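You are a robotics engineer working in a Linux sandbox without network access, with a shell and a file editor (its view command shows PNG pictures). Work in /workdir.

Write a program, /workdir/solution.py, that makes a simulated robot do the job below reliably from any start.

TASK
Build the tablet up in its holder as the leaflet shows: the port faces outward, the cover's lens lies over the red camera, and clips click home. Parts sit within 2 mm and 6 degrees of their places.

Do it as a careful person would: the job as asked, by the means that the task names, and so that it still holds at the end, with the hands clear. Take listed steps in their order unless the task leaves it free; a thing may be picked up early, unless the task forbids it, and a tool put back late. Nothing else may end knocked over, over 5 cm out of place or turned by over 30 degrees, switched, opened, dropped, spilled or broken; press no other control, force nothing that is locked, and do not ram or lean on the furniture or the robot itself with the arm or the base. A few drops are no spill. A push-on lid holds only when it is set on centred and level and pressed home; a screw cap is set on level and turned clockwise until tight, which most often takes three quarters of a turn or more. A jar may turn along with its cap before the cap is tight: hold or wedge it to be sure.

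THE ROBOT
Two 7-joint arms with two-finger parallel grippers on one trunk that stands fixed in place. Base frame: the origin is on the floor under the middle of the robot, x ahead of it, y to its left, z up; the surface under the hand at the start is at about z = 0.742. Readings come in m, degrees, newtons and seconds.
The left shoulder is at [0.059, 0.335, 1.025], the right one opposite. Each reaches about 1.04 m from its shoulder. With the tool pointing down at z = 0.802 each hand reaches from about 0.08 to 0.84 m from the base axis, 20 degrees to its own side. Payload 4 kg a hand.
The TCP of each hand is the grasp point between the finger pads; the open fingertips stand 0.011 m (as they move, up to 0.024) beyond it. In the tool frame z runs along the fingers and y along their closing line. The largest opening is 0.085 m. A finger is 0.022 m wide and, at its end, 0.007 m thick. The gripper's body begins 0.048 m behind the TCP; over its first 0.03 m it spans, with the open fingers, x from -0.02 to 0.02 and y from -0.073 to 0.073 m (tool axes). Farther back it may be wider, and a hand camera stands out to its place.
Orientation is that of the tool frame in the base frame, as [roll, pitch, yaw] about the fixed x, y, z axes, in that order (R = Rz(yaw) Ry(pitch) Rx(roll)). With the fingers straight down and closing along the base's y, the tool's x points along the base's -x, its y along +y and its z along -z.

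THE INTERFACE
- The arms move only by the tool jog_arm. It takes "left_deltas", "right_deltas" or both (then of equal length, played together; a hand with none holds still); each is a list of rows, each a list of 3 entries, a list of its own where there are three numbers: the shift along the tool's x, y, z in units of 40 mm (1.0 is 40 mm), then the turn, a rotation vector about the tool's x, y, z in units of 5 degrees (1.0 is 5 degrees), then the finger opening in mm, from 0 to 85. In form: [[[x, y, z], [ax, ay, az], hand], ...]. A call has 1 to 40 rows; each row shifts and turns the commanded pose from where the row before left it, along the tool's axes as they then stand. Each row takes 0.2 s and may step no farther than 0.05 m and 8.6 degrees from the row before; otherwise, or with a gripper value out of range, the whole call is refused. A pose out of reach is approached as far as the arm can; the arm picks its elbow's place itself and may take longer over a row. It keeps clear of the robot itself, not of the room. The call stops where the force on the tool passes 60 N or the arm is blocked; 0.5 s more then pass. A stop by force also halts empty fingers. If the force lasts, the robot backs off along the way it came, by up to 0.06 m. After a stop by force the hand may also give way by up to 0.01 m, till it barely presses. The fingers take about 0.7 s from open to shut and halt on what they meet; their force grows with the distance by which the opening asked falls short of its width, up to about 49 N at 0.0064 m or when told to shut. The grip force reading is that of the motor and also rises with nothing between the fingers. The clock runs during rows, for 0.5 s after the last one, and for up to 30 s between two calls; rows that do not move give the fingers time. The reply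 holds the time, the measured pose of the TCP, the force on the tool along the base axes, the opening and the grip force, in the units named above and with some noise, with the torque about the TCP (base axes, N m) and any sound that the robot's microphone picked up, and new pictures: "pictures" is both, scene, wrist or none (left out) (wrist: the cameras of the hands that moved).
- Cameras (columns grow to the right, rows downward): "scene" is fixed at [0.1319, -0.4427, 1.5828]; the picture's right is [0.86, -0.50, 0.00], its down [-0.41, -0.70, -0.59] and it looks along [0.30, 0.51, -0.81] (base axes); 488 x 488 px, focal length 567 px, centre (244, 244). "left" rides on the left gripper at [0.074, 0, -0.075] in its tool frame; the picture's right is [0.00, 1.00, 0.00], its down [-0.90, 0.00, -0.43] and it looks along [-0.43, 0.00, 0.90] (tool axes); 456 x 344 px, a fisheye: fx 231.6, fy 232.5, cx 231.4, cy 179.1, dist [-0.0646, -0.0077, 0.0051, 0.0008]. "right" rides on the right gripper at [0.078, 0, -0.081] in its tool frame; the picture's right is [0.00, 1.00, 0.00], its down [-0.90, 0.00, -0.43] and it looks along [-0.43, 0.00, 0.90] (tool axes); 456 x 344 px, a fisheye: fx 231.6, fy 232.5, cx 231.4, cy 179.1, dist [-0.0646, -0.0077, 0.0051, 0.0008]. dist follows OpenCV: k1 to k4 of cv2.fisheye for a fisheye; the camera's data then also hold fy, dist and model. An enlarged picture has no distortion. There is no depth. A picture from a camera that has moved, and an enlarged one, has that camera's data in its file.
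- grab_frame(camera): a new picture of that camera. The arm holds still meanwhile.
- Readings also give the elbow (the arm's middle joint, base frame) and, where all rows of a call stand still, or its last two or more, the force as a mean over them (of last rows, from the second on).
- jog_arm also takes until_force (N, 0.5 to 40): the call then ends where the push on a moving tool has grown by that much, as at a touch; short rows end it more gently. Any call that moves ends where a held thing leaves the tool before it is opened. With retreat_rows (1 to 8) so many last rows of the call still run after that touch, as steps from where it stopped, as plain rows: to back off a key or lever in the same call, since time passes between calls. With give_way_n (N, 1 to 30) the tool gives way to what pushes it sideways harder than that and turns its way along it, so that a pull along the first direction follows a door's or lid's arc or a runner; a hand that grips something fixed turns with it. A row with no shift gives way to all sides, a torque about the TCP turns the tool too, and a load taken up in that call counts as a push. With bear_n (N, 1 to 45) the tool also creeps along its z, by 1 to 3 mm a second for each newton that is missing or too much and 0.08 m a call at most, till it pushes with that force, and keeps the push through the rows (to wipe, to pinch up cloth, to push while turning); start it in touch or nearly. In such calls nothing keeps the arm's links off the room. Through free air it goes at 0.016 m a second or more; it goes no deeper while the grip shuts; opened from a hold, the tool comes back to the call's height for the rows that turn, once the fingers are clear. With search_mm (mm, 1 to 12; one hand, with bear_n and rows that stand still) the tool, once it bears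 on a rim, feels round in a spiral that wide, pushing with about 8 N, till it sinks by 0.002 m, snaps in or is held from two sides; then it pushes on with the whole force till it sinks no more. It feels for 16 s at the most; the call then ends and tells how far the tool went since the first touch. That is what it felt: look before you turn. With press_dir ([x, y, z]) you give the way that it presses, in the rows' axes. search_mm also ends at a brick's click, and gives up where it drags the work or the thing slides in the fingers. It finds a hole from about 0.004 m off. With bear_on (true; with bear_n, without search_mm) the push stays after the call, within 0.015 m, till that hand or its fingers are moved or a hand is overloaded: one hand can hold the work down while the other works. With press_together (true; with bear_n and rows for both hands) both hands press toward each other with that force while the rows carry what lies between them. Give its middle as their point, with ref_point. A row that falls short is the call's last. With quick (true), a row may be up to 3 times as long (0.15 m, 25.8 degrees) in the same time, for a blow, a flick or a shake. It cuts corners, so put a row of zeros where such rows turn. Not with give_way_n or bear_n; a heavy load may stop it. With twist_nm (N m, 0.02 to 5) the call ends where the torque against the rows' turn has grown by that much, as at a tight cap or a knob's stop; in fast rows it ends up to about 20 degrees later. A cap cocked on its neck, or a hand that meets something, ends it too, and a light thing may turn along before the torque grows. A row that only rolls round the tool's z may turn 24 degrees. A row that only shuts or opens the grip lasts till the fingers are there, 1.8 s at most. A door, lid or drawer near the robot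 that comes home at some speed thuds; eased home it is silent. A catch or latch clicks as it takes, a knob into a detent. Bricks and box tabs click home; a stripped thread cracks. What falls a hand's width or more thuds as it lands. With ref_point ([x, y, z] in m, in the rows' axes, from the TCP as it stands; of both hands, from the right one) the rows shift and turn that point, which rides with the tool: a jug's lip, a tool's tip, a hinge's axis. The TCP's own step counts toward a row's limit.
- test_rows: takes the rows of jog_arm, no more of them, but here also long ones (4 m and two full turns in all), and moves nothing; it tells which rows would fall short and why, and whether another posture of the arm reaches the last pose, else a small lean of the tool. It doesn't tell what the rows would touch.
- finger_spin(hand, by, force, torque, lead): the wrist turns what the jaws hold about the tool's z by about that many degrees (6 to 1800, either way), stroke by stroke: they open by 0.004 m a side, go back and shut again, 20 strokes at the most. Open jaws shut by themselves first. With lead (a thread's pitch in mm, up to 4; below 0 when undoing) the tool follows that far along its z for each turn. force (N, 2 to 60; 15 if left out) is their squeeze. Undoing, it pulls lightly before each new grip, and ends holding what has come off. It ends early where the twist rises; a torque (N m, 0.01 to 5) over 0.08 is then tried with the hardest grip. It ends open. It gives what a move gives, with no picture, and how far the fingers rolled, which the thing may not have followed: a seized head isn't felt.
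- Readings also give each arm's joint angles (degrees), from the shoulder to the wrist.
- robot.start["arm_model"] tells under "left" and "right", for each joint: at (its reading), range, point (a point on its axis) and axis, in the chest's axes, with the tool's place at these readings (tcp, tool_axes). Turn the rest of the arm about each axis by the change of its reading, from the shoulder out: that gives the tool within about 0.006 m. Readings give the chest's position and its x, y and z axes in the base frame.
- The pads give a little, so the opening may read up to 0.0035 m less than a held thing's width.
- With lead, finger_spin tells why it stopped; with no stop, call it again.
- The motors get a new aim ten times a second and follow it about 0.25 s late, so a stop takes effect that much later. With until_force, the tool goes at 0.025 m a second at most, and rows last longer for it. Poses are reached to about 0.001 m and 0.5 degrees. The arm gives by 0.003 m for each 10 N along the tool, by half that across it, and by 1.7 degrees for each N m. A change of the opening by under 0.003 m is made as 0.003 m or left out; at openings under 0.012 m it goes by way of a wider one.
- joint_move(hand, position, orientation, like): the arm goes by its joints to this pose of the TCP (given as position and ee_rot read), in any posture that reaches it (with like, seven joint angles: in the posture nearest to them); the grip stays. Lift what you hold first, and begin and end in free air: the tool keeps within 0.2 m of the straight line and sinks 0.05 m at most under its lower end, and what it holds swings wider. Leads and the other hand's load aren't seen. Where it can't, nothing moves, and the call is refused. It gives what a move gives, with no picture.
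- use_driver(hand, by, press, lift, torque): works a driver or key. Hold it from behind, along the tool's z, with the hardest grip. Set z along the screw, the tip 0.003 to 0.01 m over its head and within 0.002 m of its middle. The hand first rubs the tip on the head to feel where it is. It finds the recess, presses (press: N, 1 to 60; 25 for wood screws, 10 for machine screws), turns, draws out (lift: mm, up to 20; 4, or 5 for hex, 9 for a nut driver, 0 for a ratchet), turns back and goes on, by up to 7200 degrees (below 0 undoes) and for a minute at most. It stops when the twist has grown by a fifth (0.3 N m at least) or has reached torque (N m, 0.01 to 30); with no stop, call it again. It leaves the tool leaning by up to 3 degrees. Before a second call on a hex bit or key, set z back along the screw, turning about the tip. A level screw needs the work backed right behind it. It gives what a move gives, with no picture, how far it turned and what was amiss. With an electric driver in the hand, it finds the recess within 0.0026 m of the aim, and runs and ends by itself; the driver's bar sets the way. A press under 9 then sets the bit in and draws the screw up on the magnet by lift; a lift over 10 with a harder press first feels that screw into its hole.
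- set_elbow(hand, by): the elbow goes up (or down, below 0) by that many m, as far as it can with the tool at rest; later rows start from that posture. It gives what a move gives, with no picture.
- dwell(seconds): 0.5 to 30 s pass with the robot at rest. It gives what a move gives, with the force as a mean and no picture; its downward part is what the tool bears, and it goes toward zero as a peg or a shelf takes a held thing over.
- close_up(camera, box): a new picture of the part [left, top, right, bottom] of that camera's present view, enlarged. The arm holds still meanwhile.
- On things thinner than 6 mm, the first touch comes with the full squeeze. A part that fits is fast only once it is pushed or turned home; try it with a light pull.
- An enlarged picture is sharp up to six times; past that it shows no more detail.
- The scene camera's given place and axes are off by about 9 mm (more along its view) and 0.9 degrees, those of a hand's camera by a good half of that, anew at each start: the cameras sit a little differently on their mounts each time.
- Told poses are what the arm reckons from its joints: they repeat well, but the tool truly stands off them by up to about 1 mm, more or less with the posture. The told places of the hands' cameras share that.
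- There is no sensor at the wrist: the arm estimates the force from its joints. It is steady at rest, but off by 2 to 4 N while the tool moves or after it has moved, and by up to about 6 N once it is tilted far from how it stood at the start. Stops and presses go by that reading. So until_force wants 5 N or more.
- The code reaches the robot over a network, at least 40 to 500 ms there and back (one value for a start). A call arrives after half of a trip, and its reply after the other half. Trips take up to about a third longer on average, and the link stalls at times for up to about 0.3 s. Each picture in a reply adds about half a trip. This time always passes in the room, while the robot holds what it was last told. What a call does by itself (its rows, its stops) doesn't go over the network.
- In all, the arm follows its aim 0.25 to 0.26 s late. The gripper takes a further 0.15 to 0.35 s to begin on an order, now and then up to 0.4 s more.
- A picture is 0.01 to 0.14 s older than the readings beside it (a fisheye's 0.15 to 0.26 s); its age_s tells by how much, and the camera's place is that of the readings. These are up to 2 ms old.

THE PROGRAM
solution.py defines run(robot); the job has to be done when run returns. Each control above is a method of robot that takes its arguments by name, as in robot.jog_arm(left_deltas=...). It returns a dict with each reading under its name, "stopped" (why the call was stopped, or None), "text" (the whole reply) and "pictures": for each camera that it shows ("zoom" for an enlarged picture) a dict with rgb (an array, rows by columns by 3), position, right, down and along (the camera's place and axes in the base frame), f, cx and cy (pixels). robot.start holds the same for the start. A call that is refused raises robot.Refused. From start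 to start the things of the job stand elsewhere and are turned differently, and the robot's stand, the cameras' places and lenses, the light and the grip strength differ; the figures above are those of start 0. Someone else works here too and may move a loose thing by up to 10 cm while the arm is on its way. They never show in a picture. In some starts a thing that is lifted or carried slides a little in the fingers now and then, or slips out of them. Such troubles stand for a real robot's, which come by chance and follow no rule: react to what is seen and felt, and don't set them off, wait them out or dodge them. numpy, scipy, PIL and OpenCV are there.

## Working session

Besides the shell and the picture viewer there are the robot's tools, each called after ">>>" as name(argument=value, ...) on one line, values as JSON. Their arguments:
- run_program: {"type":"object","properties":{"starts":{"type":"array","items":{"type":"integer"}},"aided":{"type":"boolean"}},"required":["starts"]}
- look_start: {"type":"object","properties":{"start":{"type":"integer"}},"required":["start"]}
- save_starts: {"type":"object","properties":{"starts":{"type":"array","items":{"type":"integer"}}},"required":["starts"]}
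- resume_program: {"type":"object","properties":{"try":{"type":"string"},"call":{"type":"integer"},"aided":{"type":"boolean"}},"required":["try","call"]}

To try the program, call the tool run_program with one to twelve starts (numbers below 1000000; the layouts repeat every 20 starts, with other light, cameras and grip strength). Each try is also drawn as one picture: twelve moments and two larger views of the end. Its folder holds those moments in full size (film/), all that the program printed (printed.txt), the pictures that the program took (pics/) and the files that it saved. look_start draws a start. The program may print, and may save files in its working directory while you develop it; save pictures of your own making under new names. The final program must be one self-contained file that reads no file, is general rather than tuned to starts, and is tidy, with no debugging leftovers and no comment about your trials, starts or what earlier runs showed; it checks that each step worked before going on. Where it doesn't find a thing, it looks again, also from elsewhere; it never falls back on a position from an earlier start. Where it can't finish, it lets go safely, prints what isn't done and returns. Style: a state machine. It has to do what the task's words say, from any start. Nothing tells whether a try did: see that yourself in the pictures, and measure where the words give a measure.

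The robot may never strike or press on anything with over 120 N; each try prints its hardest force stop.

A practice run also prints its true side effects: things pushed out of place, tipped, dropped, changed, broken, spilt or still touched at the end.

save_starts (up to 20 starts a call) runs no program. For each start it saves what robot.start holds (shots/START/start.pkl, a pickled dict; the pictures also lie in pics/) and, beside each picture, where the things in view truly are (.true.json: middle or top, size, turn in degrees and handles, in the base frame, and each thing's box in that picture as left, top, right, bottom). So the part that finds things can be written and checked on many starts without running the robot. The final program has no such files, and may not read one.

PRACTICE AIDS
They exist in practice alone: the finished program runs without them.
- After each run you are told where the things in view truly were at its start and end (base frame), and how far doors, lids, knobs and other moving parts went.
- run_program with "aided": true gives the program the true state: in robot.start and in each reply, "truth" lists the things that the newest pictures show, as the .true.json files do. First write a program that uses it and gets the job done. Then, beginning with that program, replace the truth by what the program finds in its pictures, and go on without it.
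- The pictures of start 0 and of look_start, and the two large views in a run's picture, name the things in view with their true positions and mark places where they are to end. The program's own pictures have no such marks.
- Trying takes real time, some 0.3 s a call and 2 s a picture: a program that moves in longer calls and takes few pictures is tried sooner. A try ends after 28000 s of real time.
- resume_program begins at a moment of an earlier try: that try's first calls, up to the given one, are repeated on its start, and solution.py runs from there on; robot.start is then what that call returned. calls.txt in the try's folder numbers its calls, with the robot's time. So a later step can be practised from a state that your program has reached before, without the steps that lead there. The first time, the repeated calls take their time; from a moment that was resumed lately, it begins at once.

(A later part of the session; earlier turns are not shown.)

```bash
cd /workdir && cat src/d_arm.py src/e_setup.py
```

```text
# ---------------------------------------------------------------------- arms

TABLE_Z = 742.0
FLOOR_RISE = 11.8         # of the frame's floor over the mat
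CRUISE = 850.0
LEAFLET_GAP, LEAFLET_LEAN = 150.0, 0.3
HOME_JOINTS = [-35, 5, 0, 101, 0, 74, 160]
FLIP = np.diag([-1.0, 1.0, -1.0, 1.0])
HULL = np.array([(x, side * y, z) for side in (-1, 1) for x, y, z in
                 ((12, 35, -22), (-12, 35, -22), (22, 62, 48), (-22, 62, 48), (-105, 22, 70), (50, 30, 130))])


class Setback(Exception):
    """A step did not go as planned."""


def tip_depth(opening):
    """How far the fingertips stand below the TCP at this opening."""
    return np.sqrt(57.5 ** 2 - (opening / 2 - 5.6) ** 2) - 33.35


def fingers(opening):
    low = -tip_depth(opening)
    return Model([Solid('finger', 0, side * (opening + thick) / 2, 23, thick + 0.4, low + rise, 50, trust=0)
                  for side in (-1, 1) for thick, rise in ((7.5, 0), (16, 16))])


def pads(narrow, wide):
    """Points of the hand's frame that the undersides of the fingers sweep between two openings."""
    across = np.r_[np.linspace(narrow / 2 + 0.3, wide / 2 + 8.3, 9), wide / 2 + 12, wide / 2 + 16]
    rise = np.r_[np.zeros(9), 8, 14] - tip_depth(narrow)
    return np.array([(x, side * y, z) for x in np.linspace(-11.8, 11.8, 17)
                     for side in (-1, 1) for y, z in zip(across, rise)])


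def headroom(scene, at, points):
    """How far the scene rises above these points of a frame, at the most."""
    points = apply(at, points)
    return (highest(scene, points) - points[:, 2]).max()


class Arm:
    """One arm. Its hand frame lies in the TCP with z up the wrist and the camera on the -x side."""

    def __init__(self, robot, side):
        self.robot, self.side = robot, side
        self.sign = 1 if side == 'left' else -1
        self.shoulder = np.array([59.0, 335.0 * self.sign, 1025.0])
        self.opening, self.clicks = 85.0, 0
        self.read(robot.start)
        self.aim = self.at        # the commanded pose, which the rows step on from
        self.wide = Picture(robot.start['pictures'][side])
        self.camera = inverse(self.at) @ self.wide.told
        self.mount, self.gain, self.tablet = np.eye(4), 1.0, None

    def read(self, reply):
        turn = Rotation.from_euler('xyz', reply[self.side + '_ee_rot'], degrees=True).as_matrix()
        self.at = frame(turn, 1000 * np.asarray(reply[self.side + '_position'])) @ FLIP
        self.width = 1000 * reply[self.side + '_gripper_width']
        self.squeeze = reply[self.side + '_gripper_force']
        heard = ' '.join(line for line in reply.get('text', '').splitlines() if line.startswith('heard'))
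        self.clicks += 'snap' in heard or 'click' in heard
        self.reply = reply

    def holds(self, width):
        return self.squeeze > 6 and -3.5 < self.width - width < 2

    def wind(self, at):
        """How far the wrist is wound from its stop with the hand there, in degrees."""
        x, y = at[:2, 3] - self.shoulder[:2]
        return (self.sign * (yaw_of(at) - np.degrees(np.arctan2(y, x))) + 25) % 360 - 25

    def reaches(self, at):
        wrist = apply(at, (0, 0, 310)) - self.shoulder
        across = self.sign * at[1, 3] + 0.9 * (at[0, 3] - 250) + 20
        return 270 < np.linalg.norm(wrist) < 724 and across > 0 and 3 < self.wind(at) < 325

    def exposure(self, at):
        """How far the hand there reaches into the room where the leaflets may stand."""
        if self.tablet is None:
            return 0.0
        x, _, z = apply(at, HULL).T
        return max(0.0, (x - LEAFLET_LEAN * (z - TABLE_Z)).max() - self.tablet[0, 3] - LEAFLET_GAP)

    def nearest(self, at):
        """That pose, drawn towards the middle of the arm's range till it is reached."""
        way = np.array([420.0, 250.0 * self.sign]) - at[:2, 3]
        tries = (pose(*(way * share)) @ at for share in np.linspace(0, 1, 41))
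        return next((p for p in tries if self.reaches(p)), None)

    def route(self, start, goal, step):
        """Poses from one to the other, turning the way round that the wrist allows."""
        bearings = [np.degrees(np.arctan2(*(p[1::-1, 3] - self.shoulder[1::-1]))) for p in (start, goal)]
        turn = self.sign * (self.wind(goal) - self.wind(start)) + wrap(bearings[1] - bearings[0])
        leans = [untwist(inverse(levelled(p)) @ p) for p in (start, goal)]
        shift = goal[:3, 3] - start[:3, 3]
        angle = np.hypot(turn, np.linalg.norm(leans[1] - leans[0]))
        count = int(max(np.linalg.norm(shift) / step, angle / 8)) + 1
        return [pose(*(start[:3, 3] + k * shift), yaw_of(start) + k * turn) @ twist(leans[0] + k * (leans[1] - leans[0]))
                for k in np.arange(1, count + 1) / count]

    def move(self, *goals, opening=None, step=40.0, rest=0, **options):
        """Goes through the goals and rests for so many rows; gives the reason of a stop, or None."""
        self.opening = self.opening if opening is None else float(np.clip(opening, 0, 85))
        poses = [self.aim]
        for goal in goals:
            poses += self.route(poses[-1], goal, step)
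        poses += poses[-1:] * rest
        steps = [untwist(FLIP @ inverse(a) @ b @ FLIP) for a, b in zip(poses, poses[1:])]
        rows = [[(s[:3] / 40).tolist(), (s[3:] / 5).tolist(), self.opening] for s in steps]
        for first in range(0, len(rows), 40):
            self.read(self.robot.jog_arm(**{self.side + '_deltas': rows[first:first + 40]}, **options))
            if self.reply['stopped']:
                break
        stopped, self.aim = self.reply['stopped'], poses[-1]
        if stopped or 'bear_n' in options:
            self.aim = lifted(self.aim, self.at[2, 3] - self.aim[2, 3])
        if self.miss(self.aim) > (1.5 if stopped else 20):
            self.aim = self.at
        return stopped

    def rise(self, height, step=20.0):
        """Goes straight up till the TCP is at least that high."""
        for _ in range(2):
            if self.at[2, 3] < height - 2:
                self.move(lifted(self.aim, height - self.aim[2, 3]), step=step)

    def travel(self, goal, height, opening=None):
        """Rises to that height, goes over the goal and down to it, turning clear of the leaflets."""
        if goal is None:
            raise Setback(f'the {self.side} arm does not reach that far')
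        legs = []
        if apart(self.aim, goal) > 25 or abs(self.wind(goal) - self.wind(self.aim)) > 20:
            legs = [lifted(at, max(0.0, height - at[2, 3])) for at in (self.aim, goal)]
            if max(map(self.exposure, self.route(*legs, 40))) > max(map(self.exposure, legs)) + 1:
                legs[1:1] = [pose(min(0.0, self.tablet[0, 3] + 50 - at[0, 3])) @ at for at in legs]
        stopped = self.move(*legs, goal, opening=opening, rest=3)
        if not stopped and self.miss(goal) > 2:
            self.aim = self.at
            stopped = self.move(goal, rest=3)
        if stopped or self.miss(goal) > 4:
            self.aim = self.at
            raise Setback(f'the {self.side} arm did not get there ({stopped or "out of reach"})')
        self.aim = goal @ twist(0.3 * untwist(inverse(goal) @ self.at))

    def miss(self, goal):
        error = untwist(inverse(goal) @ self.at)
        return np.linalg.norm(error * (1, 1, 1, 0.5, 0.5, 0.5))

    def look(self, point, half):
        """An enlarged picture that shows `half` mm to each side of the point."""
        camera = self.at @ self.camera @ self.mount
        rows, columns = self.wide.image.shape[:2]
        reach = int(np.clip(half * self.wide.data['f'] / np.linalg.norm(point - camera[:3, 3]), 36, rows / 2))
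        u, v = np.clip(self.wide.project(point, camera), reach, (columns - reach, rows - reach)).astype(int).tolist()
        reply = self.robot.close_up(camera=self.side, box=[u - reach, v - reach, u + reach, v + reach])
        picture = Picture(reply['pictures']['zoom'], self.mount, self.gain)
        picture.hand = picture.told @ inverse(self.camera)
        picture.blockers = [(fingers(self.width), picture.hand)]
        return picture

    def viewpoint(self, point, distance, yaw, slant=0.0, lean=0.0, aside=0.0):
        """The hand's pose from which its camera sees the point at a slant from the vertical."""
        hand = pose(yaw=yaw) @ twist((0, 0, 0, 0, lean, 0))
        eye = point + apply(pose(yaw=yaw), (-distance * np.sin(np.radians(slant)), aside,
                                            distance * np.cos(np.radians(slant))))
        return pose(*(eye - apply(hand, (self.camera @ self.mount)[:3, 3]))) @ hand

    def overlook(self, point, distance, yaw):
        """A pose in reach for looking down on the point, turned near to yaw and clear of the leaflets."""
        views = [(0.004 * abs(turn) + 0.03 * slant, self.viewpoint(point, distance, yaw + turn, slant))
                 for turn in range(-180, 180, 15) for slant in (4, 15, 27, 38)]
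        views = [(cost + 0.1 * self.exposure(at), at) for cost, at in views if self.reaches(at)]
        return min(views, key=lambda view: view[0])[1] if views else None

    def feel(self, goal):
        """Creeps down towards the goal; gives the height of the TCP where it rests on something, or None."""
        if not self.move(goal, step=1.0, until_force=6):
            return None
        self.move(lifted(self.aim, -1.5))
        return self.at[2, 3]

    def park(self):
        """Goes up and to its own side, into the posture from which the whole table is reached."""
        home = pose(350, 500 * self.sign, 1050, 50 * self.sign)
        if self.miss(home) > 10:
            self.rise(900, 40)
            self.move(home)
        if self.miss(home) > 10 or abs(self.reply[self.side + '_joint angles'][-1] - HOME_JOINTS[-1]) > 60:
            angles = Rotation.from_matrix((home @ FLIP)[:3, :3]).as_euler('xyz', degrees=True)
            self.read(self.robot.joint_move(hand=self.side, position=(home[:3, 3] / 1000).tolist(),
                                            orientation=angles.tolist(), like=HOME_JOINTS))
            self.aim = self.at


# --------------------------------------------------------------- calibration

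CALIBRATION_VIEWS = [(240, 0, 12, 0, 0), (200, 0, 10, 0, 60), (200, 0, 10, 0, -60), (240, 0, 32, -20, 0),
                     (210, 90, 8, 0, 0), (170, 180, 10, 0, 0), (300, 180, 8, 0, 0)]


def spot_tablet(arm):
    """The tablet's rough frame, from high views."""
    for x, y in ((540, 0), (540, 150), (540, -150), (380, 0)):
        middle = pose(x, y, TABLE_Z + FLOOR_RISE)
        arm.travel(arm.nearest(arm.viewpoint(middle[:3, 3], 380, 0, 12)), CRUISE, opening=85)
        picture = arm.look(middle[:3, 3], 230)
        _, rough = Plan(picture, middle, 250, 0.35).search(TABLET, range(0, 360, 4))[0]
        at, support = settle_on_tablet(picture, rough, range(-30, 31, 6), (-3, -1.5, 0, 1.5, 3))
        if support > 0.45:
            return pose(*at[:2, 3], middle[2, 3], yaw_of(at))
    raise Setback('the tablet was not found')


def settle_on_tablet(picture, guess, depths, yaws):
    """Where the tablet seems to be in a picture whose camera is only roughly known."""
    found = [Plan(picture, along_ray(picture, guess, depth), (135, 95), 0.6).search(TABLET, yaws)[0]
             for depth in depths]
    return fit([picture], TABLET, max(found, key=lambda f: f[0])[1], (5, 5, 5, 1, 1, 2),
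               reaches=(2.4, 1.6, 1.0, 0.6, 0.5))


def calibrate(arm, guess):
    """Finds how the camera sits on the hand, and where this arm reckons the tablet to be."""
    views, unknowns, arm.tablet = [], np.zeros(10), guess

    def solve(height, doubt):
        def residuals(x):
            tablet = guess @ pose(*x[6:])
            seen = [v.residuals(tablet, reach, v.picture.told @ twist(x[:6])) for v in views]
            return np.concatenate([*seen, x[:6] / (8, 8, 15, 1, 1, 1), [(tablet[2, 3] - height) / doubt]])

        for reach in (30, 3, 0.6):
            unknowns[:] = least_squares(residuals, unknowns).x
        arm.mount, arm.tablet = twist(unknowns[:6]), guess @ pose(*unknowns[6:])

    for distance, yaw, slant, lean, aside in CALIBRATION_VIEWS:
        middle = arm.tablet[:3, 3]
        arm.travel(arm.nearest(arm.viewpoint(middle, distance, yaw * arm.sign, slant, lean, aside)), CRUISE, opening=85)
        picture = arm.look(middle, 120)
        depths = (-5, 0, 5) if views else range(-30, 31, 6)
        at, support = settle_on_tablet(picture, arm.tablet, depths, (-1.5, 0, 1.5))
        if support > 0.5:
            views.append(Edges(picture, TABLET, at))
            views[-1].find(at, 0.6)
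            solve(guess[2, 3], 3)
            floor = picture.sample(picture.project(apply(at, lattice(np.arange(-50, 51, 5), np.arange(-45, 15, 5)))))
            arm.gain = arm.gain * (np.array(COLOURS['floor']) / np.median(floor, (0, 1))) ** (1 / len(views))
    if len(views) < 4:
        raise Setback(f'the {arm.side} camera could not be calibrated')
    bay = min((arm.tablet @ pose(x, -25) for x in (-33, 33)), key=lambda p: -arm.sign * p[1, 3])
    above = pose(*bay[:2, 3], bay[2, 3] + tip_depth(0) + 10)
    arm.travel(above, CRUISE, opening=0)
    height = arm.feel(lifted(above, -25))
    arm.rise(CRUISE)
    if height is None:
        raise Setback('the floor of the frame was not felt')
    solve(height - tip_depth(0), 0.05)
```

```bash
cd /workdir && cat src/f_grips.py
```

```text
# --------------------------------------------------------------------- grips

SPREAD = 5.5              # the fingers come down this much wider than the part
CHAMFER = 1.5             # of the fingertips
PITCH = 25.0              # a thin plate is taken with the corners of the fingertips
FINGER_HALF = 11.0


def release(width):
    """The opening that lets go of a part."""
    return max(width + 3.5, 13.0)


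class Bench:
    """A map of the table with a cell for each millimetre: 0 is bare mat, 1 is taken or unseen."""

    def __init__(self):
        self.busy = np.ones((1600, 1100), np.float32)
        self.mat = None

    def cells(self, points):
        x, y = np.clip(np.round(points[..., :2]) + (0, 800), 0, (1099, 1599)).astype(int).reshape(-1, 2).T
        return y, x

    def note(self, picture, middle, half):
        plan = Plan(picture, pose(*np.round(middle[:2]), TABLE_Z + 3), half, 1.0)
        if self.mat is None:
            self.mat = np.median(plan.image[plan.seen], 0)
        busy = (np.linalg.norm(plan.edges, axis=2) ** 2 + 1 - likeness(plan.image, self.mat)) / 2
        grid = apply(plan.base, lattice(*(np.arange(-n, n + 1) for n in plan.counts)))
        self.busy[self.cells(grid[plan.seen])] = busy[plan.seen]

    def clear(self, model, at):
        self.busy[self.cells(apply(at, model.footprint(4, 0.6)))] = 0

    def clutter(self, points):
        return float(self.busy[self.cells(points)].mean())


@dataclass
class Grip:
    """A way of taking a part from where it lies."""

    arm: Arm
    source: np.ndarray        # the part's frame, of those that its symmetry allows
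    hand: np.ndarray          # where the hand closes
    width: float
    room: float               # between the fingertips and the ground
    bite: float               # how far the flats of the pads overlap the part
    direct: bool              # whether the part can go into its place as held
    cost: float = 0.0

    @property
    def pitched(self):
        return tilt_of(self.hand) > PITCH / 2

    def covers(self, points):
        """The share of the points that lie under the open fingertips."""
        x, y, _ = abs(apply(inverse(self.hand), points)).T
        return np.mean((x < FINGER_HALF + 2) & (y < self.width / 2 + 12) & (y > self.width / 2))


def clearance_needed(part, built, held, width):
    """How high over its place the part still is when the fingers that hold it meet something."""
    return headroom([(built, np.eye(4))], part.slot @ inverse(held), pads(width, release(width)))


def possible_grips(part, at, arms, built):
    """The grips that the known surroundings and the arms' reach allow."""
    model, tablet = part.model, arms[0].tablet
    mat = tablet[2, 3] - FLOOR_RISE
    lowest = apply(at, model.corners)[:, 2].min()
    surface = lowest if lowest < mat + 1.5 else mat
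    for axis, flip, step, pitch, turn in itertools.product(
            [k for k in (0, 1) if part.widths[k]], (0, 180), range(-2, 3), (0, PITCH) if part.rim < 3 else (0,),
            range(0, 360, max(45, model.period))):
        source = at @ pose(yaw=turn)
        spot = source @ pose(yaw=90 - 90 * axis + flip) @ pose(step * max(2.5, model.size[1 - axis] / 10))
        rims = apply(spot, [(0, side * part.widths[axis] / 2, part.rim) for side in (-1, 1)])
        width, base = np.linalg.norm(rims[0, :2] - rims[1, :2]), rims[:, 2].min() - part.rim
        hand = (pose(*rims[:, :2].mean(0), base, yaw_of(spot)) @ twist((0, 0, 0, 0, pitch, 0))
                @ pose(-FINGER_HALF if pitch else 0, 0, tip_depth(width)))
        ground = max(surface - base, headroom([(built, tablet)], hand, pads(width, width + SPREAD)))
        deepest = max(part.lowest, ground + (0 if pitch else 0.4))
        needed = clearance_needed(part, built, inverse(hand) @ source, width) - part.drop + 0.6
        chamfer = CHAMFER * (np.cos(np.radians(pitch)) - np.sin(np.radians(pitch)))
        for arm, (direct, rise) in itertools.product(arms, ((True, max(deepest, needed)), (False, deepest))):
            closing, bite = lifted(hand, rise), part.rim - rise - chamfer
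            stops = [closing] + [arm.tablet @ part.slot @ inverse(source) @ closing] * direct
            if bite > 0 and all(arm.reaches(lifted(stop, up)) for stop in stops for up in (0, 50)):
                cost = (4 * max(0.0, 0.9 - bite) - min(bite, 2.5) + 0.2 * abs(step) + 0.02 * width + 0.02 * pitch
                        + 3 * (not direct) + 0.05 * sum(map(arm.exposure, stops))
                        + np.mean([arm.wind(stop) + apart(stop, pose(*arm.shoulder)) for stop in stops]) / 500)
                yield Grip(arm, source, closing, width, rise - ground, bite, direct, cost)
```

```bash
cd /workdir && cat src/g_job.py
```

```text
# ------------------------------------------------------------------- the job

SURVEY_TILES = [[(365, 100), (615, 100), (615, 300), (365, 300)],
                [(340, 30), (590, 70), (640, 230), (590, 400), (340, 400), (340, 220)]]
HOVER = 26.0              # over a grip, for the last look
MAX_SETBACKS = 12         # for each part
MAX_SURVEYS = 3           # for each part


class State(Enum):
    SET_UP = auto()
    CHOOSE = auto()
    SURVEY = auto()
    FIND = auto()
    APPROACH = auto()
    PICK = auto()
    CARRY = auto()
    SEAT = auto()
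    SET_ASIDE = auto()
    CHECK = auto()
    PRESS = auto()
    INSPECT = auto()
    RECOVER = auto()
    FINISH = auto()
    DONE = auto()


class Job:
    """The state machine: each state is the method of that name, which returns the next state."""

    def __init__(self, robot):
        self.arms = [Arm(robot, 'left'), Arm(robot, 'right')]
        self.bench, self.views, self.known_leads = Bench(), [], {}
        self.done, self.built, self.inspections = [], assembly([]), 0
        self.begin(PARTS[0])

    def begin(self, part):
        self.part = part
        self.at, self.picture = None, None      # where the part was last seen, and in what
        self.grip, self.held = None, None       # `held` is the part's frame in the hand's
        self.leads, self.failed_grips = [], []
        self.setbacks, self.surveys, self.clicks = 0, 0, 0

    def step(self, state):
        return getattr(self, state.name.lower())()

    def after_setback(self, state, reason):
        print(f'{self.part.name}, {state.name.lower()}: {reason}')
        self.setbacks += 1
        if state is State.FINISH:
            return State.DONE
        if self.setbacks > MAX_SETBACKS + 2:
            return State.FINISH
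        return State.RECOVER if self.views else State.SET_UP

    # What the states share.

    @property
    def mat_level(self):
        return self.arm.tablet[2, 3] - FLOOR_RISE

    @property
    def scene(self):
        return [(self.built, self.arm.tablet)]

    @property
    def enough(self):
        """The share of its edges that confirm the part; the pen is round and shiny and shows fewer."""
        return 0.3 if self.part.model is PEN else 0.45

    def use(self, arm):
        """Gets the other arm out of the way."""
        for other in self.arms:
            if other is not arm:
                other.park()
        self.arm = arm
        return arm

    def middle(self, at):
        return apply(at, (0, 0, self.part.model.face / 2))

    def resting(self, at):
        """That frame, level and let down on to the mat or the tablet."""
        under = highest(self.scene, apply(at, self.part.model.footprint(0, 4)))
        return pose(*at[:2, 3], np.median(np.maximum(under, self.mat_level)), yaw_of(at))

    def best_grip(self, at, arms):
        def cost(grip):
            points = apply(grip.hand, pads(grip.width + 5, grip.width + 3))
            return (grip.cost + 6 * self.bench.clutter(points) + 0.2 * (grip.arm is not self.arm)
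                    + 5 * sum(failed.covers(points) for failed in self.failed_grips))

        return min(possible_grips(self.part, at, arms, self.built), key=cost, default=None)

    def gather_leads(self, views):
        """Places in these pictures that look like the part, the likeliest first."""
        model, found, leads = self.part.model, [], []
        for picture, middle, half in views:
            found += scan(picture, model, middle, half, count=3)
        taken = [self.arm.tablet @ part.slot for part in self.done if part.model is model]
        for score, at in sorted(found, key=lambda f: -f[0]):
            in_tablet = highest(self.scene, at[None, :3, 3])[0] > self.mat_level
            if score > 0.1 and all(apart(at, other) > 8 for other in leads + taken) and (self.at is not None
                                                                                         or not in_tablet):
                leads.append(at)
        return [self.resting(at) for at in leads]

    def examine(self, lead, yaw):
        """Looks down on a place; tells whether the part is there, and notes just where."""
        model, arm = self.part.model, self.arm
        half, middle = model.radius + 16, self.middle(lead)
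        arm.travel(arm.overlook(middle, max(165, 2.1 * half), yaw), CRUISE)
        self.picture = picture = arm.look(middle, half)
        self.bench.note(picture, middle, half)
        rises = (0, 6) if model.radius > 30 else (0,)
        found = [scan(picture, model, along_ray(picture, lead, rise)[:3, 3], half, finer=1.5)[0] for rise in rises]
        score, at = pinpoint(picture, model, max(found, key=lambda f: f[0])[1], (-3, 0, 3) if rises[1:] else rises)
        at, support = fit_freely([picture], model, at, self.scene)
        taken = any(apart(at, arm.tablet @ part.slot) < 4 for part in self.done if part.model is model)
        if score < 0.25 or support < self.enough + 0.1 or taken:
            return False
        self.at = at
        return True

    def tablet_in(self, picture, others):
        """The tablet's frame as that picture has it, so that the camera's errors cancel."""
        at, support = fit([picture], self.built, self.arm.tablet, (1, 1, 0.1, 0.05, 0.05, 0.2), others)
        return at if support > 0.3 else self.arm.tablet

    def in_place(self, part, at, tablet):
        error = inverse(tablet @ part.slot) @ at
        return apart(error, pose()) < 1.6 and (part.model is MOTOR or abs(wrap(yaw_of(error), part.model.period)) < 4.5)

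    def carry_height(self):
        """The height of the TCP that takes the held part just over everything, and higher off the mat."""
        tablet = self.arm.tablet
        clear = max(self.mat_level + COVER.height + 8, tablet[2, 3] + self.built.height + 8)
        if abs(self.arm.at[1, 3] - tablet[1, 3]) > 330:
            clear += 25
        lowest = apply(self.arm.at @ self.held, self.part.model.corners)[:, 2].min()
        return self.arm.at[2, 3] + clear - lowest

    def still_held(self):
        if not self.arm.holds(self.grip.width):
            raise Setback('it slipped out of the fingers')

    def let_go(self):
        """Opens the fingers where they are and lifts them off."""
        arm = self.arm
        self.at, self.held = arm.at @ self.held, None
        arm.move(lifted(arm.aim, arm.at[2, 3] - arm.aim[2, 3]), opening=release(self.grip.width), rest=4)
        arm.rise(arm.at[2, 3] + 30, 10)

    # The states.

    def set_up(self):
        guess = None
        self.arm.park()
        for arm in self.arms:
            self.use(arm)
            calibrate(arm, spot_tablet(arm) if guess is None else guess)
            guess = arm.tablet
        self.take_views(SURVEY_TILES[0], 8)
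        return State.CHOOSE

    def take_views(self, tiles, yaw):
        views = []
        for arm in sorted(self.arms, key=lambda a: a is not self.arm):
            self.use(arm)
            for x, y in tiles:
                middle = np.array([x, y * arm.sign, self.mat_level])
                arm.travel(arm.nearest(arm.viewpoint(middle, 310, yaw * arm.sign, 8)), CRUISE, opening=85)
                views.append((arm.look(middle, 140), middle, 150))
                self.bench.note(*views[-1])
        self.views, self.known_leads = views, {}

    def choose(self):
        todo = [part for part in PARTS if part not in self.done]
        if not todo:
            return State.FINISH
        if todo[0].model is COVER and self.part is not todo[0] and self.inspections < 3:
            return State.INSPECT
        self.begin(todo[0])
        if self.part.model not in self.known_leads:
            self.known_leads[self.part.model] = self.gather_leads(self.views)[:3]
        self.leads = self.known_leads[self.part.model]
        return State.FIND

    def survey(self):
        """Looks over the whole table again, each time from other places."""
        self.surveys += 1
        if self.surveys > MAX_SURVEYS:
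            print(f'{self.part.name}: not found')
            return State.FINISH
        self.take_views(SURVEY_TILES[self.surveys % 2], 8 + 25 * self.surveys)
        self.at = self.arm.tablet if self.at is None else self.at
        self.leads = self.known_leads[self.part.model] = self.gather_leads(self.views)[:5]
        return State.FIND

    def find(self):
        """Follows the leads; where the first one fails, it looks round it before going on."""
        looked_round = False
        while self.leads:
            lead = self.leads.pop(0)
            grip = self.best_grip(lead, self.arms)
            arm = self.use(grip.arm if grip else min(self.arms, key=lambda a: apart(lead, pose(*a.shoulder))))
            yaw = yaw_of(grip.hand) if grip else 45 * arm.sign
            if arm.overlook(self.middle(lead), 300, yaw) is None:
                continue
            if self.examine(lead, yaw):
                return State.APPROACH
            if not looked_round:
                looked_round, half = True, 110 + self.part.model.radius
                arm.travel(arm.overlook(lead[:3, 3], 300, yaw), CRUISE)
                view = arm.look(lead[:3, 3], half), lead[:3, 3], half
                self.leads[:0] = self.gather_leads([view])[:2]
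        return State.SURVEY

    def approach(self):
        """Hovers over the grip; the view from there, with the one from above, gives height and tilt."""
        model, pictures = self.part.model, [self.picture]
        for _ in range(3):
            grip = self.best_grip(self.at, self.arms)
            if grip is None:
                raise Setback('there is no room for the fingers')
            if self.grip and len(pictures) > 1 and grip.arm is self.arm and self.arm.miss(lifted(grip.hand, HOVER)) < 12:
                break
            self.grip, arm = grip, self.use(grip.arm)
            arm.travel(lifted(grip.hand, HOVER), CRUISE - 30, opening=grip.width + SPREAD)
            pictures[1:] = [arm.look(self.middle(self.at), model.radius + 8)]
            at, support = fit_freely(pictures, model, self.at, self.scene)
            if support < self.enough - 0.1:
                raise Setback('it is no longer where it was seen')
            corners = apply(at, model.corners)[:, 2]
            if corners.min() < self.mat_level - 4.5:
                raise Setback('the two views of it disagree')
            self.at = at if np.ptp(corners) > 2.2 else levelled(at)
        self.grip = grip
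        return State.PICK

    def pick(self):
        """Feels for the ground beside the part, closes at the planned height and lifts."""
        grip, arm = self.grip, self.use(self.grip.arm)
        self.failed_grips.append(grip)
        hand, source = grip.hand, grip.source
        if arm.miss(lifted(hand, HOVER)) > 1.5:
            arm.travel(lifted(hand, HOVER), CRUISE - 30, opening=grip.width + SPREAD)
        if arm.move(lifted(hand, HOVER - 2), lifted(hand, grip.bite + 4), step=5, until_force=8):
            raise Setback('a finger met something on the way down')
        shorter = tip_depth(grip.width) - tip_depth(grip.width + SPREAD)
        felt = arm.feel(lifted(hand, -(grip.room + shorter + 6 if grip.room < 3 else 0)))
        if felt is not None:
            error = felt + shorter + grip.room - hand[2, 3]
            if error < 1.2:
                hand, source = lifted(hand, error), lifted(source, error)
            elif error - grip.room < grip.bite - 0.5:
                hand = lifted(hand, max(0.0, error - grip.room + 0.3))
            else:
                raise Setback('a finger met something beside it')
        arm.move(lifted(hand, -1.5 if grip.pitched and grip.room < 0.5 else 0))
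        arm.move(opening=grip.width - (2 if grip.pitched else 5), rest=5)
        self.held = inverse(arm.at) @ source
        if not arm.holds(grip.width):
            self.let_go()
            raise Setback('the fingers did not close on it')
        arm.rise(self.carry_height(), 8)
        self.still_held()
        self.failed_grips.pop()
        self.bench.clear(self.part.model, source)
        return State.CARRY if grip.direct else State.SET_ASIDE

    def carry(self):
        arm = self.arm
        hover = arm.tablet @ lifted(self.part.slot, 12) @ inverse(self.held)
        arm.travel(hover, self.carry_height())
        self.still_held()
        return State.SEAT

    def sight_held(self):
        """Measures how the part lies in the fingers, and gives the tablet's frame from the same picture."""
        arm, model = self.arm, self.part.model
        picture = arm.look(self.middle(arm.at @ self.held), model.radius + 22)
        expected = picture.hand @ self.held
        at, support = fit([picture], model, expected, (1.5, 1.5, model.radius / 60, 0.7, 0.7, 2), self.scene)
        if support < 0.65:
            start = expected @ inverse(levelled(expected)) @ pinpoint(picture, model, levelled(expected))[1]
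            slid, better = fit_freely([picture], model, start, self.scene)
            if better > support + 0.15:
                at, support = slid, better
        if support < self.enough - 0.1:
            raise Setback('it does not lie right in the fingers')
        self.held = inverse(picture.hand) @ at
        return self.tablet_in(picture, [(model, at)])

    def seat(self):
        """Lines the part up with its place, lowers it till it rests and lets go."""
        arm, part = self.arm, self.part
        self.clicks = arm.clicks
        for attempt in range(3):
            tablet = self.sight_held()
            goal = tablet @ part.slot @ inverse(self.held)
            rests = max(clearance_needed(part, self.built, self.held, self.grip.width), part.clip)
            if rests > max(part.drop, part.clip) + 1.5 or not arm.reaches(goal):
                raise Setback('it cannot be set in as it is held')
            arm.move(lifted(goal, 9), lifted(goal, max(rests + 3, 7.5 * (part.model is BOARD))), step=3, rest=1)
            felt = arm.feel(lifted(goal, -6))
            self.still_held()
            gap = np.inf if felt is None else felt - goal[2, 3]
            if gap < rests + (0.9 if attempt < 2 else 4) or arm.clicks > self.clicks:
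                self.let_go()
                return State.CHECK
            arm.move(lifted(goal, max(9, arm.at[2, 3] - goal[2, 3] + 4)), rest=3)
        raise Setback('it did not come to rest in its place')

    def set_aside(self):
        """Puts the part down on bare mat in reach of both arms, to take it anew."""
        arm, tablet = self.arm, self.arm.tablet
        part_at, area = arm.at @ self.held, self.part.model.footprint(14, 4)
        lowest = apply(part_at, self.part.model.corners)[:, 2].min()
        moves = [pose(x, y, self.mat_level, turn) @ pose(*-part_at[:2, 3], -lowest)
                 for x in np.arange(310, tablet[0, 3] + 1, 15) for y in range(-240, 241, 15)
                 for turn in range(0, 360, 45)]

        def cost(move):
            return (self.bench.clutter(apply(move @ part_at, area)) + abs(wrap(yaw_of(move))) / 30000
                    + apart(move @ part_at, pose(tablet[0, 3] - 140, tablet[1, 3] / 2)) / 4000)

        goal = next(move @ arm.at for move in sorted(moves, key=cost) if arm.reaches(move @ arm.at))
        arm.travel(lifted(goal, 8), self.carry_height())
        self.still_held()
        arm.feel(lifted(goal, -8))
        self.let_go()
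        self.leads.insert(0, self.resting(self.at))
        self.setbacks += 1
        return State.FIND if self.setbacks <= MAX_SETBACKS else State.FINISH

    def check(self):
        """Looks from above whether the part lies in its place; if not, it is taken again."""
        part, arm = self.part, self.arm
        if not self.examine(arm.tablet @ part.slot, yaw_of(arm.at)):
            raise Setback('it is not seen in its place')
        if not self.in_place(part, self.at, self.tablet_in(self.picture, [(part.model, self.at)])):
            raise Setback('it lies off its place')
        return State.PRESS

    def press(self):
        """Feels with shut fingers that the part lies flat; a clip is pushed till it clicks."""
        part, arm = self.part, self.arm
        middle = apply(arm.tablet @ part.slot, (0, 0, part.top + tip_depth(0)))
        turns = sorted(range(-180, 180, 90), key=lambda turn: abs(wrap(yaw_of(arm.tablet) + turn - yaw_of(arm.at))))
        top = next((at for at in (pose(*middle, yaw_of(arm.tablet) + turn) for turn in turns) if arm.reaches(at)), None)
        if top is None:
            self.use(self.arms[arm is self.arms[0]])
            return State.PRESS
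        arm.travel(lifted(top, 6), top[2, 3] + 25, opening=0)
        felt = arm.feel(lifted(top, -6))
        home = top[2, 3] + (part.clip / 2 if part.clip else 0.8)
        if felt is not None and (part.clip or felt > home):
            for force in (15, 30, 45) if part.clip else (10,):
                if arm.clicks == self.clicks:
                    arm.move(rest=6, bear_n=force)
            if arm.clicks == self.clicks:
                arm.move(lifted(top, 4))
                felt = arm.feel(lifted(top, -6))
        arm.rise(top[2, 3] + 35)
        if felt is None or felt < top[2, 3] - 1.5:
            raise Setback('it is not felt in its place')
        if felt > home and arm.clicks == self.clicks:
            raise Setback('it did not go home')
        self.done.append(part)
        self.built = assembly(self.done)
        return State.CHOOSE

    def inspect(self):
        """Before the cover hides them, sees that all parts are still in their places."""
        self.inspections += 1
        arm = self.use(min(self.arms, key=lambda a: apart(a.tablet, pose(*a.shoulder))))
        pictures = {}
        for x in (-70, 0, 70):
            middle = apply(arm.tablet, (x, 0, 0))
            arm.travel(arm.overlook(middle, 190, 45 * arm.sign), CRUISE, opening=85)
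            picture = arm.look(middle, 85)
            pictures[x] = picture, self.tablet_in(picture, [])
        for part in self.done:
            picture, tablet = pictures[min(pictures, key=lambda x: abs(x - part.place[0]))]
            rest = [other for other in self.done if other is not part]
            at, support = fit([picture], part.model, tablet @ part.slot, (1.5, 1.5, 0.1, 1, 1, 3),
                              [(assembly(rest), tablet)])
            if support < 0.4 or not self.in_place(part, at, tablet):
                print(f'{part.name}: no longer seen in its place')
                self.done, self.built = rest, assembly(rest)
                self.begin(part)
                self.at, self.clicks = tablet @ part.slot, arm.clicks
                return State.CHECK
        self.begin(next(part for part in PARTS if part not in self.done))
        return State.CHOOSE

    def recover(self):
        """Gets the hand free and empty, and takes up the trail of the part again."""
        arm = self.arm
        if self.held is not None and arm.holds(self.grip.width):
            arm.rise(self.carry_height(), 8)
            return State.SET_ASIDE
        if self.held is not None:
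            self.at, self.held = arm.at @ self.held, None
        arm.rise(CRUISE - 30)
        if self.setbacks % 4 == 0:
            arm.park()
        if self.at is not None:
            self.leads.insert(0, self.resting(self.at))
        return State.FIND if self.setbacks <= MAX_SETBACKS else State.FINISH

    def finish(self):
        """Lets down whatever is still held and takes the hands away."""
        arm = self.arm
        if self.held is not None:
            arm.feel(lifted(arm.aim, self.mat_level - 8 - (arm.at @ self.held)[2, 3]))
            self.let_go()
        for arm in self.arms:
            arm.park()
        return State.DONE


def run(robot):
    job, state = Job(robot), State.SET_UP
    while state is not State.DONE:
        try:
            state = job.step(state)
        except (Setback, robot.Refused) as reason:
            state = job.after_setback(state, reason)
    missing = [part.name for part in PARTS if part not in job.done]
    print('Not done: ' + ', '.join(missing) if missing else 'The tablet is built.')
```

```bash
cd /workdir && cat w/devtools.py w/lib.py w/v.py w/ed.py; ls; ls tries 2>/dev/null | tail -20
```

```text
import pickle, time
np.set_printoptions(suppress=True,precision=2,linewidth=170)
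class Rec:
    def __init__(s,robot):
        s.r=robot; s.start=robot.start; s.Refused=robot.Refused; s.n=0; s.t=0
    def __getattr__(s,name):
        f=getattr(s.r,name)
        def g(**kw):
            r=f(**kw); s.n+=1; s.t=r.get('time',s.t)
            for l in r['text'].split('\n'):
                if 'out of reach' in l or 'joints allow' in l: print('   [%d] %s'%(s.n,l[:250]))
                if l.startswith('heard'): print('   [%d] %s'%(s.n,l[:200]), r.get('heard'))
            if r.get('stopped') and 'as much as was asked' not in r['stopped']: print('   [%d] STOP %s'%(s.n,r['stopped'][:200]))
            return r
        return g
SHOTS=[]; PICS={}; JOB=[]; DEPTH=[0]; WINDS=[]
def NAME(m):
    n=next((k for k,v in globals().items() if v is m),None)
    return n or [PARTS.index(p) for p in getattr(m,'parts',[])]
_assembly=assembly
def assembly(parts):
    m=_assembly(parts); m.parts=list(parts); return m
def pic_id(pic):
    if not hasattr(pic,'id'):
        pic.id=len(PICS)
        PICS[pic.id]=dict(data={k:v for k,v in pic.data.items() if k!='rgb'},png=cv2.imencode('.png',pic.data['rgb'][...,::-1])[1],camera=pic.camera,gain=pic.gain,hand=getattr(pic,'hand',None),width=getattr(pic,'width',None))
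    return pic.id
def shot(tag,pics,model,at,others=(),start=None):
    SHOTS.append(dict(tag=tag,pics=[pic_id(p) for p in pics],at=at,start=start,model=NAME(model),others=[(NAME(m),a) for m,a in others]))
    return len(SHOTS)-1
_look=Arm.look
def look(self,point,half):
    p=_look(self,point,half); p.width=self.width; pic_id(p); return p
Arm.look=look
_read=Arm.read
def read(self,reply):
    _read(self,reply)
    if hasattr(self,'shoulder'): WINDS.append((self.sign,self.wind(self.at),tilt_of(self.at),*self.at[:3,3],*reply[self.side+'_joint angles']))
Arm.read=read
_feel=Arm.feel
def feel(self,goal):
    r=_feel(self,goal); print('     feel',r and round(r,1),'tips %.1f'%(self.at[2,3]-tip_depth(self.width)),'rel',(inverse(pose(*goal[:3,3]))@self.at)[:3,3],self.reply[self.side+'_wrist_force']); return r
Arm.feel=feel
_move=Arm.move
def move(self,*g,**k):
    r=_move(self,*g,**k)
    if 'bear_n' in k: print('     bear',k['bear_n'],'z %.1f'%self.at[2,3],self.reply[self.side+'_wrist_force'])
    elif 'opening' in k and k.get('rest',0)>3: print('     fingers %.1f -> %.1f, %.0f N'%(k['opening'],self.width,self.squeeze),self.reply[self.side+'_wrist_force'])
    return r
Arm.move=move
def logged(name):
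    f=globals()[name]
    def g(pictures,model,start,*a,**k):
        DEPTH[0]+=1
        try: at,q=f(pictures,model,start,*a,**k)
        finally: DEPTH[0]-=1
        if not DEPTH[0]:
            others=k.get('others',(a[1] if len(a)>1 else ()) if name=='fit' else a[0])
            i=shot(JOB[0].state_name+' '+JOB[0].part.name,pictures,model,at,others,start); n=NAME(model)
            print('     #%d %s %s q=%.2f'%(i,name,n if isinstance(n,str) else 'built',q),at[:3,3],'yaw %.1f tilt %.1f'%(yaw_of(at),tilt_of(at)),'d',untwist(inverse(start)@at))
        return at,q
    globals()[name]=g
logged('fit'); logged('fit_freely')
_pinpoint=pinpoint
def pinpoint(*a):
    r=_pinpoint(*a); print('     pinpoint %.2f'%r[0]); return r
_inplace=Job.in_place
def in_place(self,part,at,tablet):
    print('     offset',part.name,untwist(inverse(tablet@part.slot)@at)); return _inplace(self,part,at,tablet)
Job.in_place=in_place
_gather=Job.gather_leads
def gather(self,views):
    r=_gather(self,views); print('     leads',[(*a[:3,3].round().tolist(),round(yaw_of(a))) for a in r[:5]]); return r
Job.gather_leads=gather
_step=Job.step
def step(self,state):
    JOB[:]=[self]; self.state_name=state.name; R=self.arms[0].robot
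    print('%s %s [call %d, %.0f s, cpu %.0f]'%(state.name,self.part.name,R.n,R.t,time.process_time()))
    if state is State.PICK:
        g=self.grip; print('     grip',g.arm.side,'hand',g.hand[:3,3],'yaw %.0f'%yaw_of(g.hand),'rel',untwist(inverse(g.source)@g.hand),'w %.1f room %.1f bite %.1f'%(g.width,g.room,g.bite),g.direct,'cost %.2f'%g.cost,'expo %.0f'%g.arm.exposure(g.hand))
    r=_step(self,state)
    if state is State.SET_UP:
        for a in self.arms: print(a.side,a.tablet[:3,3],yaw_of(a.tablet),untwist(a.mount),a.gain)
    return r
Job.step=step
_run=run
def run(robot):
    try: _run(Rec(robot))
    finally:
        j=JOB[0]
        pickle.dump(dict(shots=SHOTS,pics=PICS,winds=WINDS,busy=np.uint8(j.bench.busy*255),views=[(p.id,m,h) for p,m,h in j.views],cal={a.side:dict(mount=a.mount,gain=a.gain,tablet=a.tablet,camera=a.camera) for a in j.arms}),open('log.pkl','wb'))
import glob,json,pickle,time,os
for _f in sorted(glob.glob('/workdir/src/[a-z]_*.py')): exec(compile(open(_f).read(),_f,'exec'))
np.set_printoptions(suppress=True,precision=2,linewidth=160)
def load(f):
    j=json.load(open(f.replace('.png','.json')))
    j={k:(np.array(v) if isinstance(v,list) else v) for k,v in j.items()}
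    j['rgb']=cv2.imread(f)[...,::-1].copy(); j['name']=f.split('/')[-1][:3]
    return j
def zooms(run): return [load(f) for f in sorted(glob.glob(f'/workdir/runs/{run}*/pics/*zoom.png'))]
def save(f,im): cv2.imwrite(f,np.clip(im,0,255).astype(np.uint8)[...,::-1])
def overlay(pic,model,at,others=(),k=2,reach=0.5):
    e=Edges(pic,model,at,others); e.find(at,reach)
    im=cv2.resize(np.clip(pic.data['rgb']*1.3,0,255).astype(np.uint8),None,fx=k,fy=k,interpolation=cv2.INTER_CUBIC)
    if len(e.points):
      for p,er,w,t in zip(pic.project(apply(at,e.points)),e.errors(at),e.weight,e.trust):
        good=abs(er)<max(0.3,0.7/e.scale) and w>0.2*t
        cv2.circle(im,tuple(int(v) for v in ((p*k-0.5)*16)),14,(0,255,0) if good else (255,0,255),-1,cv2.LINE_AA,4)
    return im
def tile(ims,cols):
    H=max(i.shape[0] for i in ims);W=max(i.shape[1] for i in ims)
    M=np.zeros(((len(ims)+cols-1)//cols*H,cols*W,3),np.uint8)
    for k,i in enumerate(ims): M[k//cols*H:k//cols*H+i.shape[0],k%cols*W:k%cols*W+i.shape[1]]=np.clip(i,0,255)
    return M
def orthoview(pic,O,u0,u1,v0,v1,s,z=0,step=5):
    g=lattice(u0+(np.arange(int((u1-u0)*s))+.5)/s,v1-(np.arange(int((v1-v0)*s))+.5)/s,z)
    m=np.float32(pic.project(apply(O,g))-0.5)
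    im=np.clip(cv2.remap(pic.data['rgb'],m[...,0],m[...,1],cv2.INTER_CUBIC)*1.25,0,255).astype(np.uint8); o=im.copy()
    if not step: return im
    for u in np.arange(np.ceil(u0/step)*step,u1,step):
        x=int((u-u0)*s); cv2.line(o,(x,0),(x,im.shape[0]),(255,0,255),1)
        for a in (im,o): cv2.putText(a,'%g'%u,(x+2,10),0,0.35,(255,255,255),1)
    for v in np.arange(np.ceil(v0/step)*step,v1,step):
        y=int((v1-v)*s); cv2.line(o,(0,y),(im.shape[1],y),(255,0,255),1)
        for a in (im,o): cv2.putText(a,'%g'%v,(2,y-2),0,0.35,(255,255,255),1)
    return cv2.addWeighted(im,0.6,o,0.4,0)
def pics18():
    C=pickle.load(open('/workdir/w/cals.pkl','rb'))
    return {d['name']:Picture(d,C['18l' if int(d['name'])<120 else '18r'][0]) for d in zooms('005')}
NAMES={'tablet speaker':'SPEAKER','antenna block':'ANTENNA','vibration motor':'MOTOR','charging port board':'PORT','large camera':'LARGE_CAMERA','small camera':'SMALL_CAMERA','tablet main board':'BOARD','tablet battery':'BATTERY','battery bridge':'BRIDGE','shield can':'SHIELD','card reader':'READER','modem module':'MODEM','tablet back cover':'COVER','tablet pen':'PEN'}
def truth(k):
    out={}
    for c in ('scene','left','right'):
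        for t in json.load(open(f'/workdir/shots/{k%20}/pics/000_{c}.true.json'))['things']:
            if t['name'] in NAMES: out[(t['name'],tuple(t['centre']))]=t
    return [(NAMES[t['name']],pose(t['centre'][0]*1e3,t['centre'][1]*1e3,t['foot_top_z'][0]*1e3,t['yaw']),t['tilt']) for t in out.values()]
def colours(pic,model,at):
    g=lattice(np.arange(-model.size[0]/2,model.size[0]/2,0.4),np.arange(-model.size[1]/2,model.size[1]/2,0.4),model.face).reshape(-1,3)
    P=apply(at,g); idx,_,top=cast([(model,at)],pic.eye,P-pic.eye)
    px=pic.project(P); ok=pic.inside(px)&top&(idx>=0)
    col=np.concatenate([pic.sample(c[None])[0] for c in np.array_split(px,len(px)//30000+1)]); nm=np.array([s.colour for s in model.solids])[idx]
    return {n:np.median(col[ok&(nm==n)],0) for n in set(nm[ok])}
def shots(run):
    out=pickle.load(open(glob.glob(f'/workdir/runs/{run}*/shots.pkl')[0],'rb'))
    for i,s in enumerate(out):
        p=Picture(dict(s['data'],rgb=cv2.imdecode(s['png'],1)[...,::-1]),gain=s['gain']); p.camera=s['camera']; p.hand=s['hand']; p.width=s['width']
        if s['hand'] is not None: p.blockers=[(fingers(s['width']),s['hand'])]
        s['pic']=p; s['m']=globals().get(s['model']); s['o']=[(globals()[n],a) for n,a in s['others'] if n in globals()]; s['i']=i
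    return out
class Log:
    def __init__(s,run):
        s.dir=glob.glob(f'/workdir/runs/{run}*')[0]; s.L=pickle.load(open(s.dir+'/log.pkl','rb')); s.shots=s.L['shots']; s.cache={}
    def pic(s,i):
        if i not in s.cache:
            d=s.L['pics'][i]; p=Picture(dict(d['data'],rgb=cv2.imdecode(d['png'],1)[...,::-1]),gain=d['gain']); p.camera=d['camera']; p.hand=d['hand']; p.width=d['width']
            if d['hand'] is not None: p.blockers=[(fingers(d['width']),d['hand'])]
            s.cache[i]=p
        return s.cache[i]
    def model(s,n):
        if isinstance(n,str): return globals()[n]
        k=tuple(n)
        if k not in s.cache: s.cache[k]=assembly([PARTS[i] for i in n])
        return s.cache[k]
    def get(s,i):
        h=s.shots[i]; return [s.pic(k) for k in h['pics']],s.model(h['model']),h['at'],[(s.model(n),a) for n,a in h['others']]
def label(im,t):
    im=np.ascontiguousarray(im); cv2.putText(im,t,(4,16),0,0.55,(255,255,0),1,cv2.LINE_AA); return im
# v.py RUN cols size idx...   (idx: shot numbers, a-b ranges; pN raw picture; suffix r = no overlay)
from lib import *
import sys
L=Log(sys.argv[1]); cols,sz=int(sys.argv[2]),int(sys.argv[3]); ims=[]
for a in sys.argv[4:]:
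    raw=a.endswith('r'); a=a.rstrip('r')
    if a[0]=='p':
        for i in range(int(a[1:].split('-')[0]),int(a[1:].split('-')[-1])+1): ims.append(label(cv2.resize(L.pic(i).data['rgb'],(sz,sz),interpolation=cv2.INTER_AREA),'p%d'%i))
        continue
    for i in range(int(a.split('-')[0]),int(a.split('-')[-1])+1):
        P,m,at,o=L.get(i)
        im=np.clip(P[-1].data['rgb']*1.2,0,255).astype(np.uint8) if raw else overlay(P[-1],m,at,o)
        ims.append(label(cv2.resize(im,(sz,sz),interpolation=cv2.INTER_AREA if im.shape[0]>sz else cv2.INTER_CUBIC),'%d %s'%(i,L.shots[i]['tag'])))
save('/workdir/w/a.png',tile(ims,cols))
def sub(f,a,b,cnt=1):
    f='/workdir/src/'+f if not f.startswith('/') else f
    s=open(f).read(); assert a in s,(f,a); open(f,'w').write(s.replace(a,b,cnt))
def between(f,a,b,new):
    f='/workdir/src/'+f if not f.startswith('/') else f
    s=open(f).read(); i=s.index(a); j=s.index(b,i+1) if b else len(s); open(f,'w').write(s[:i]+new+s[j:])
pics
runs
shots
solution.py
src
start0
w
```

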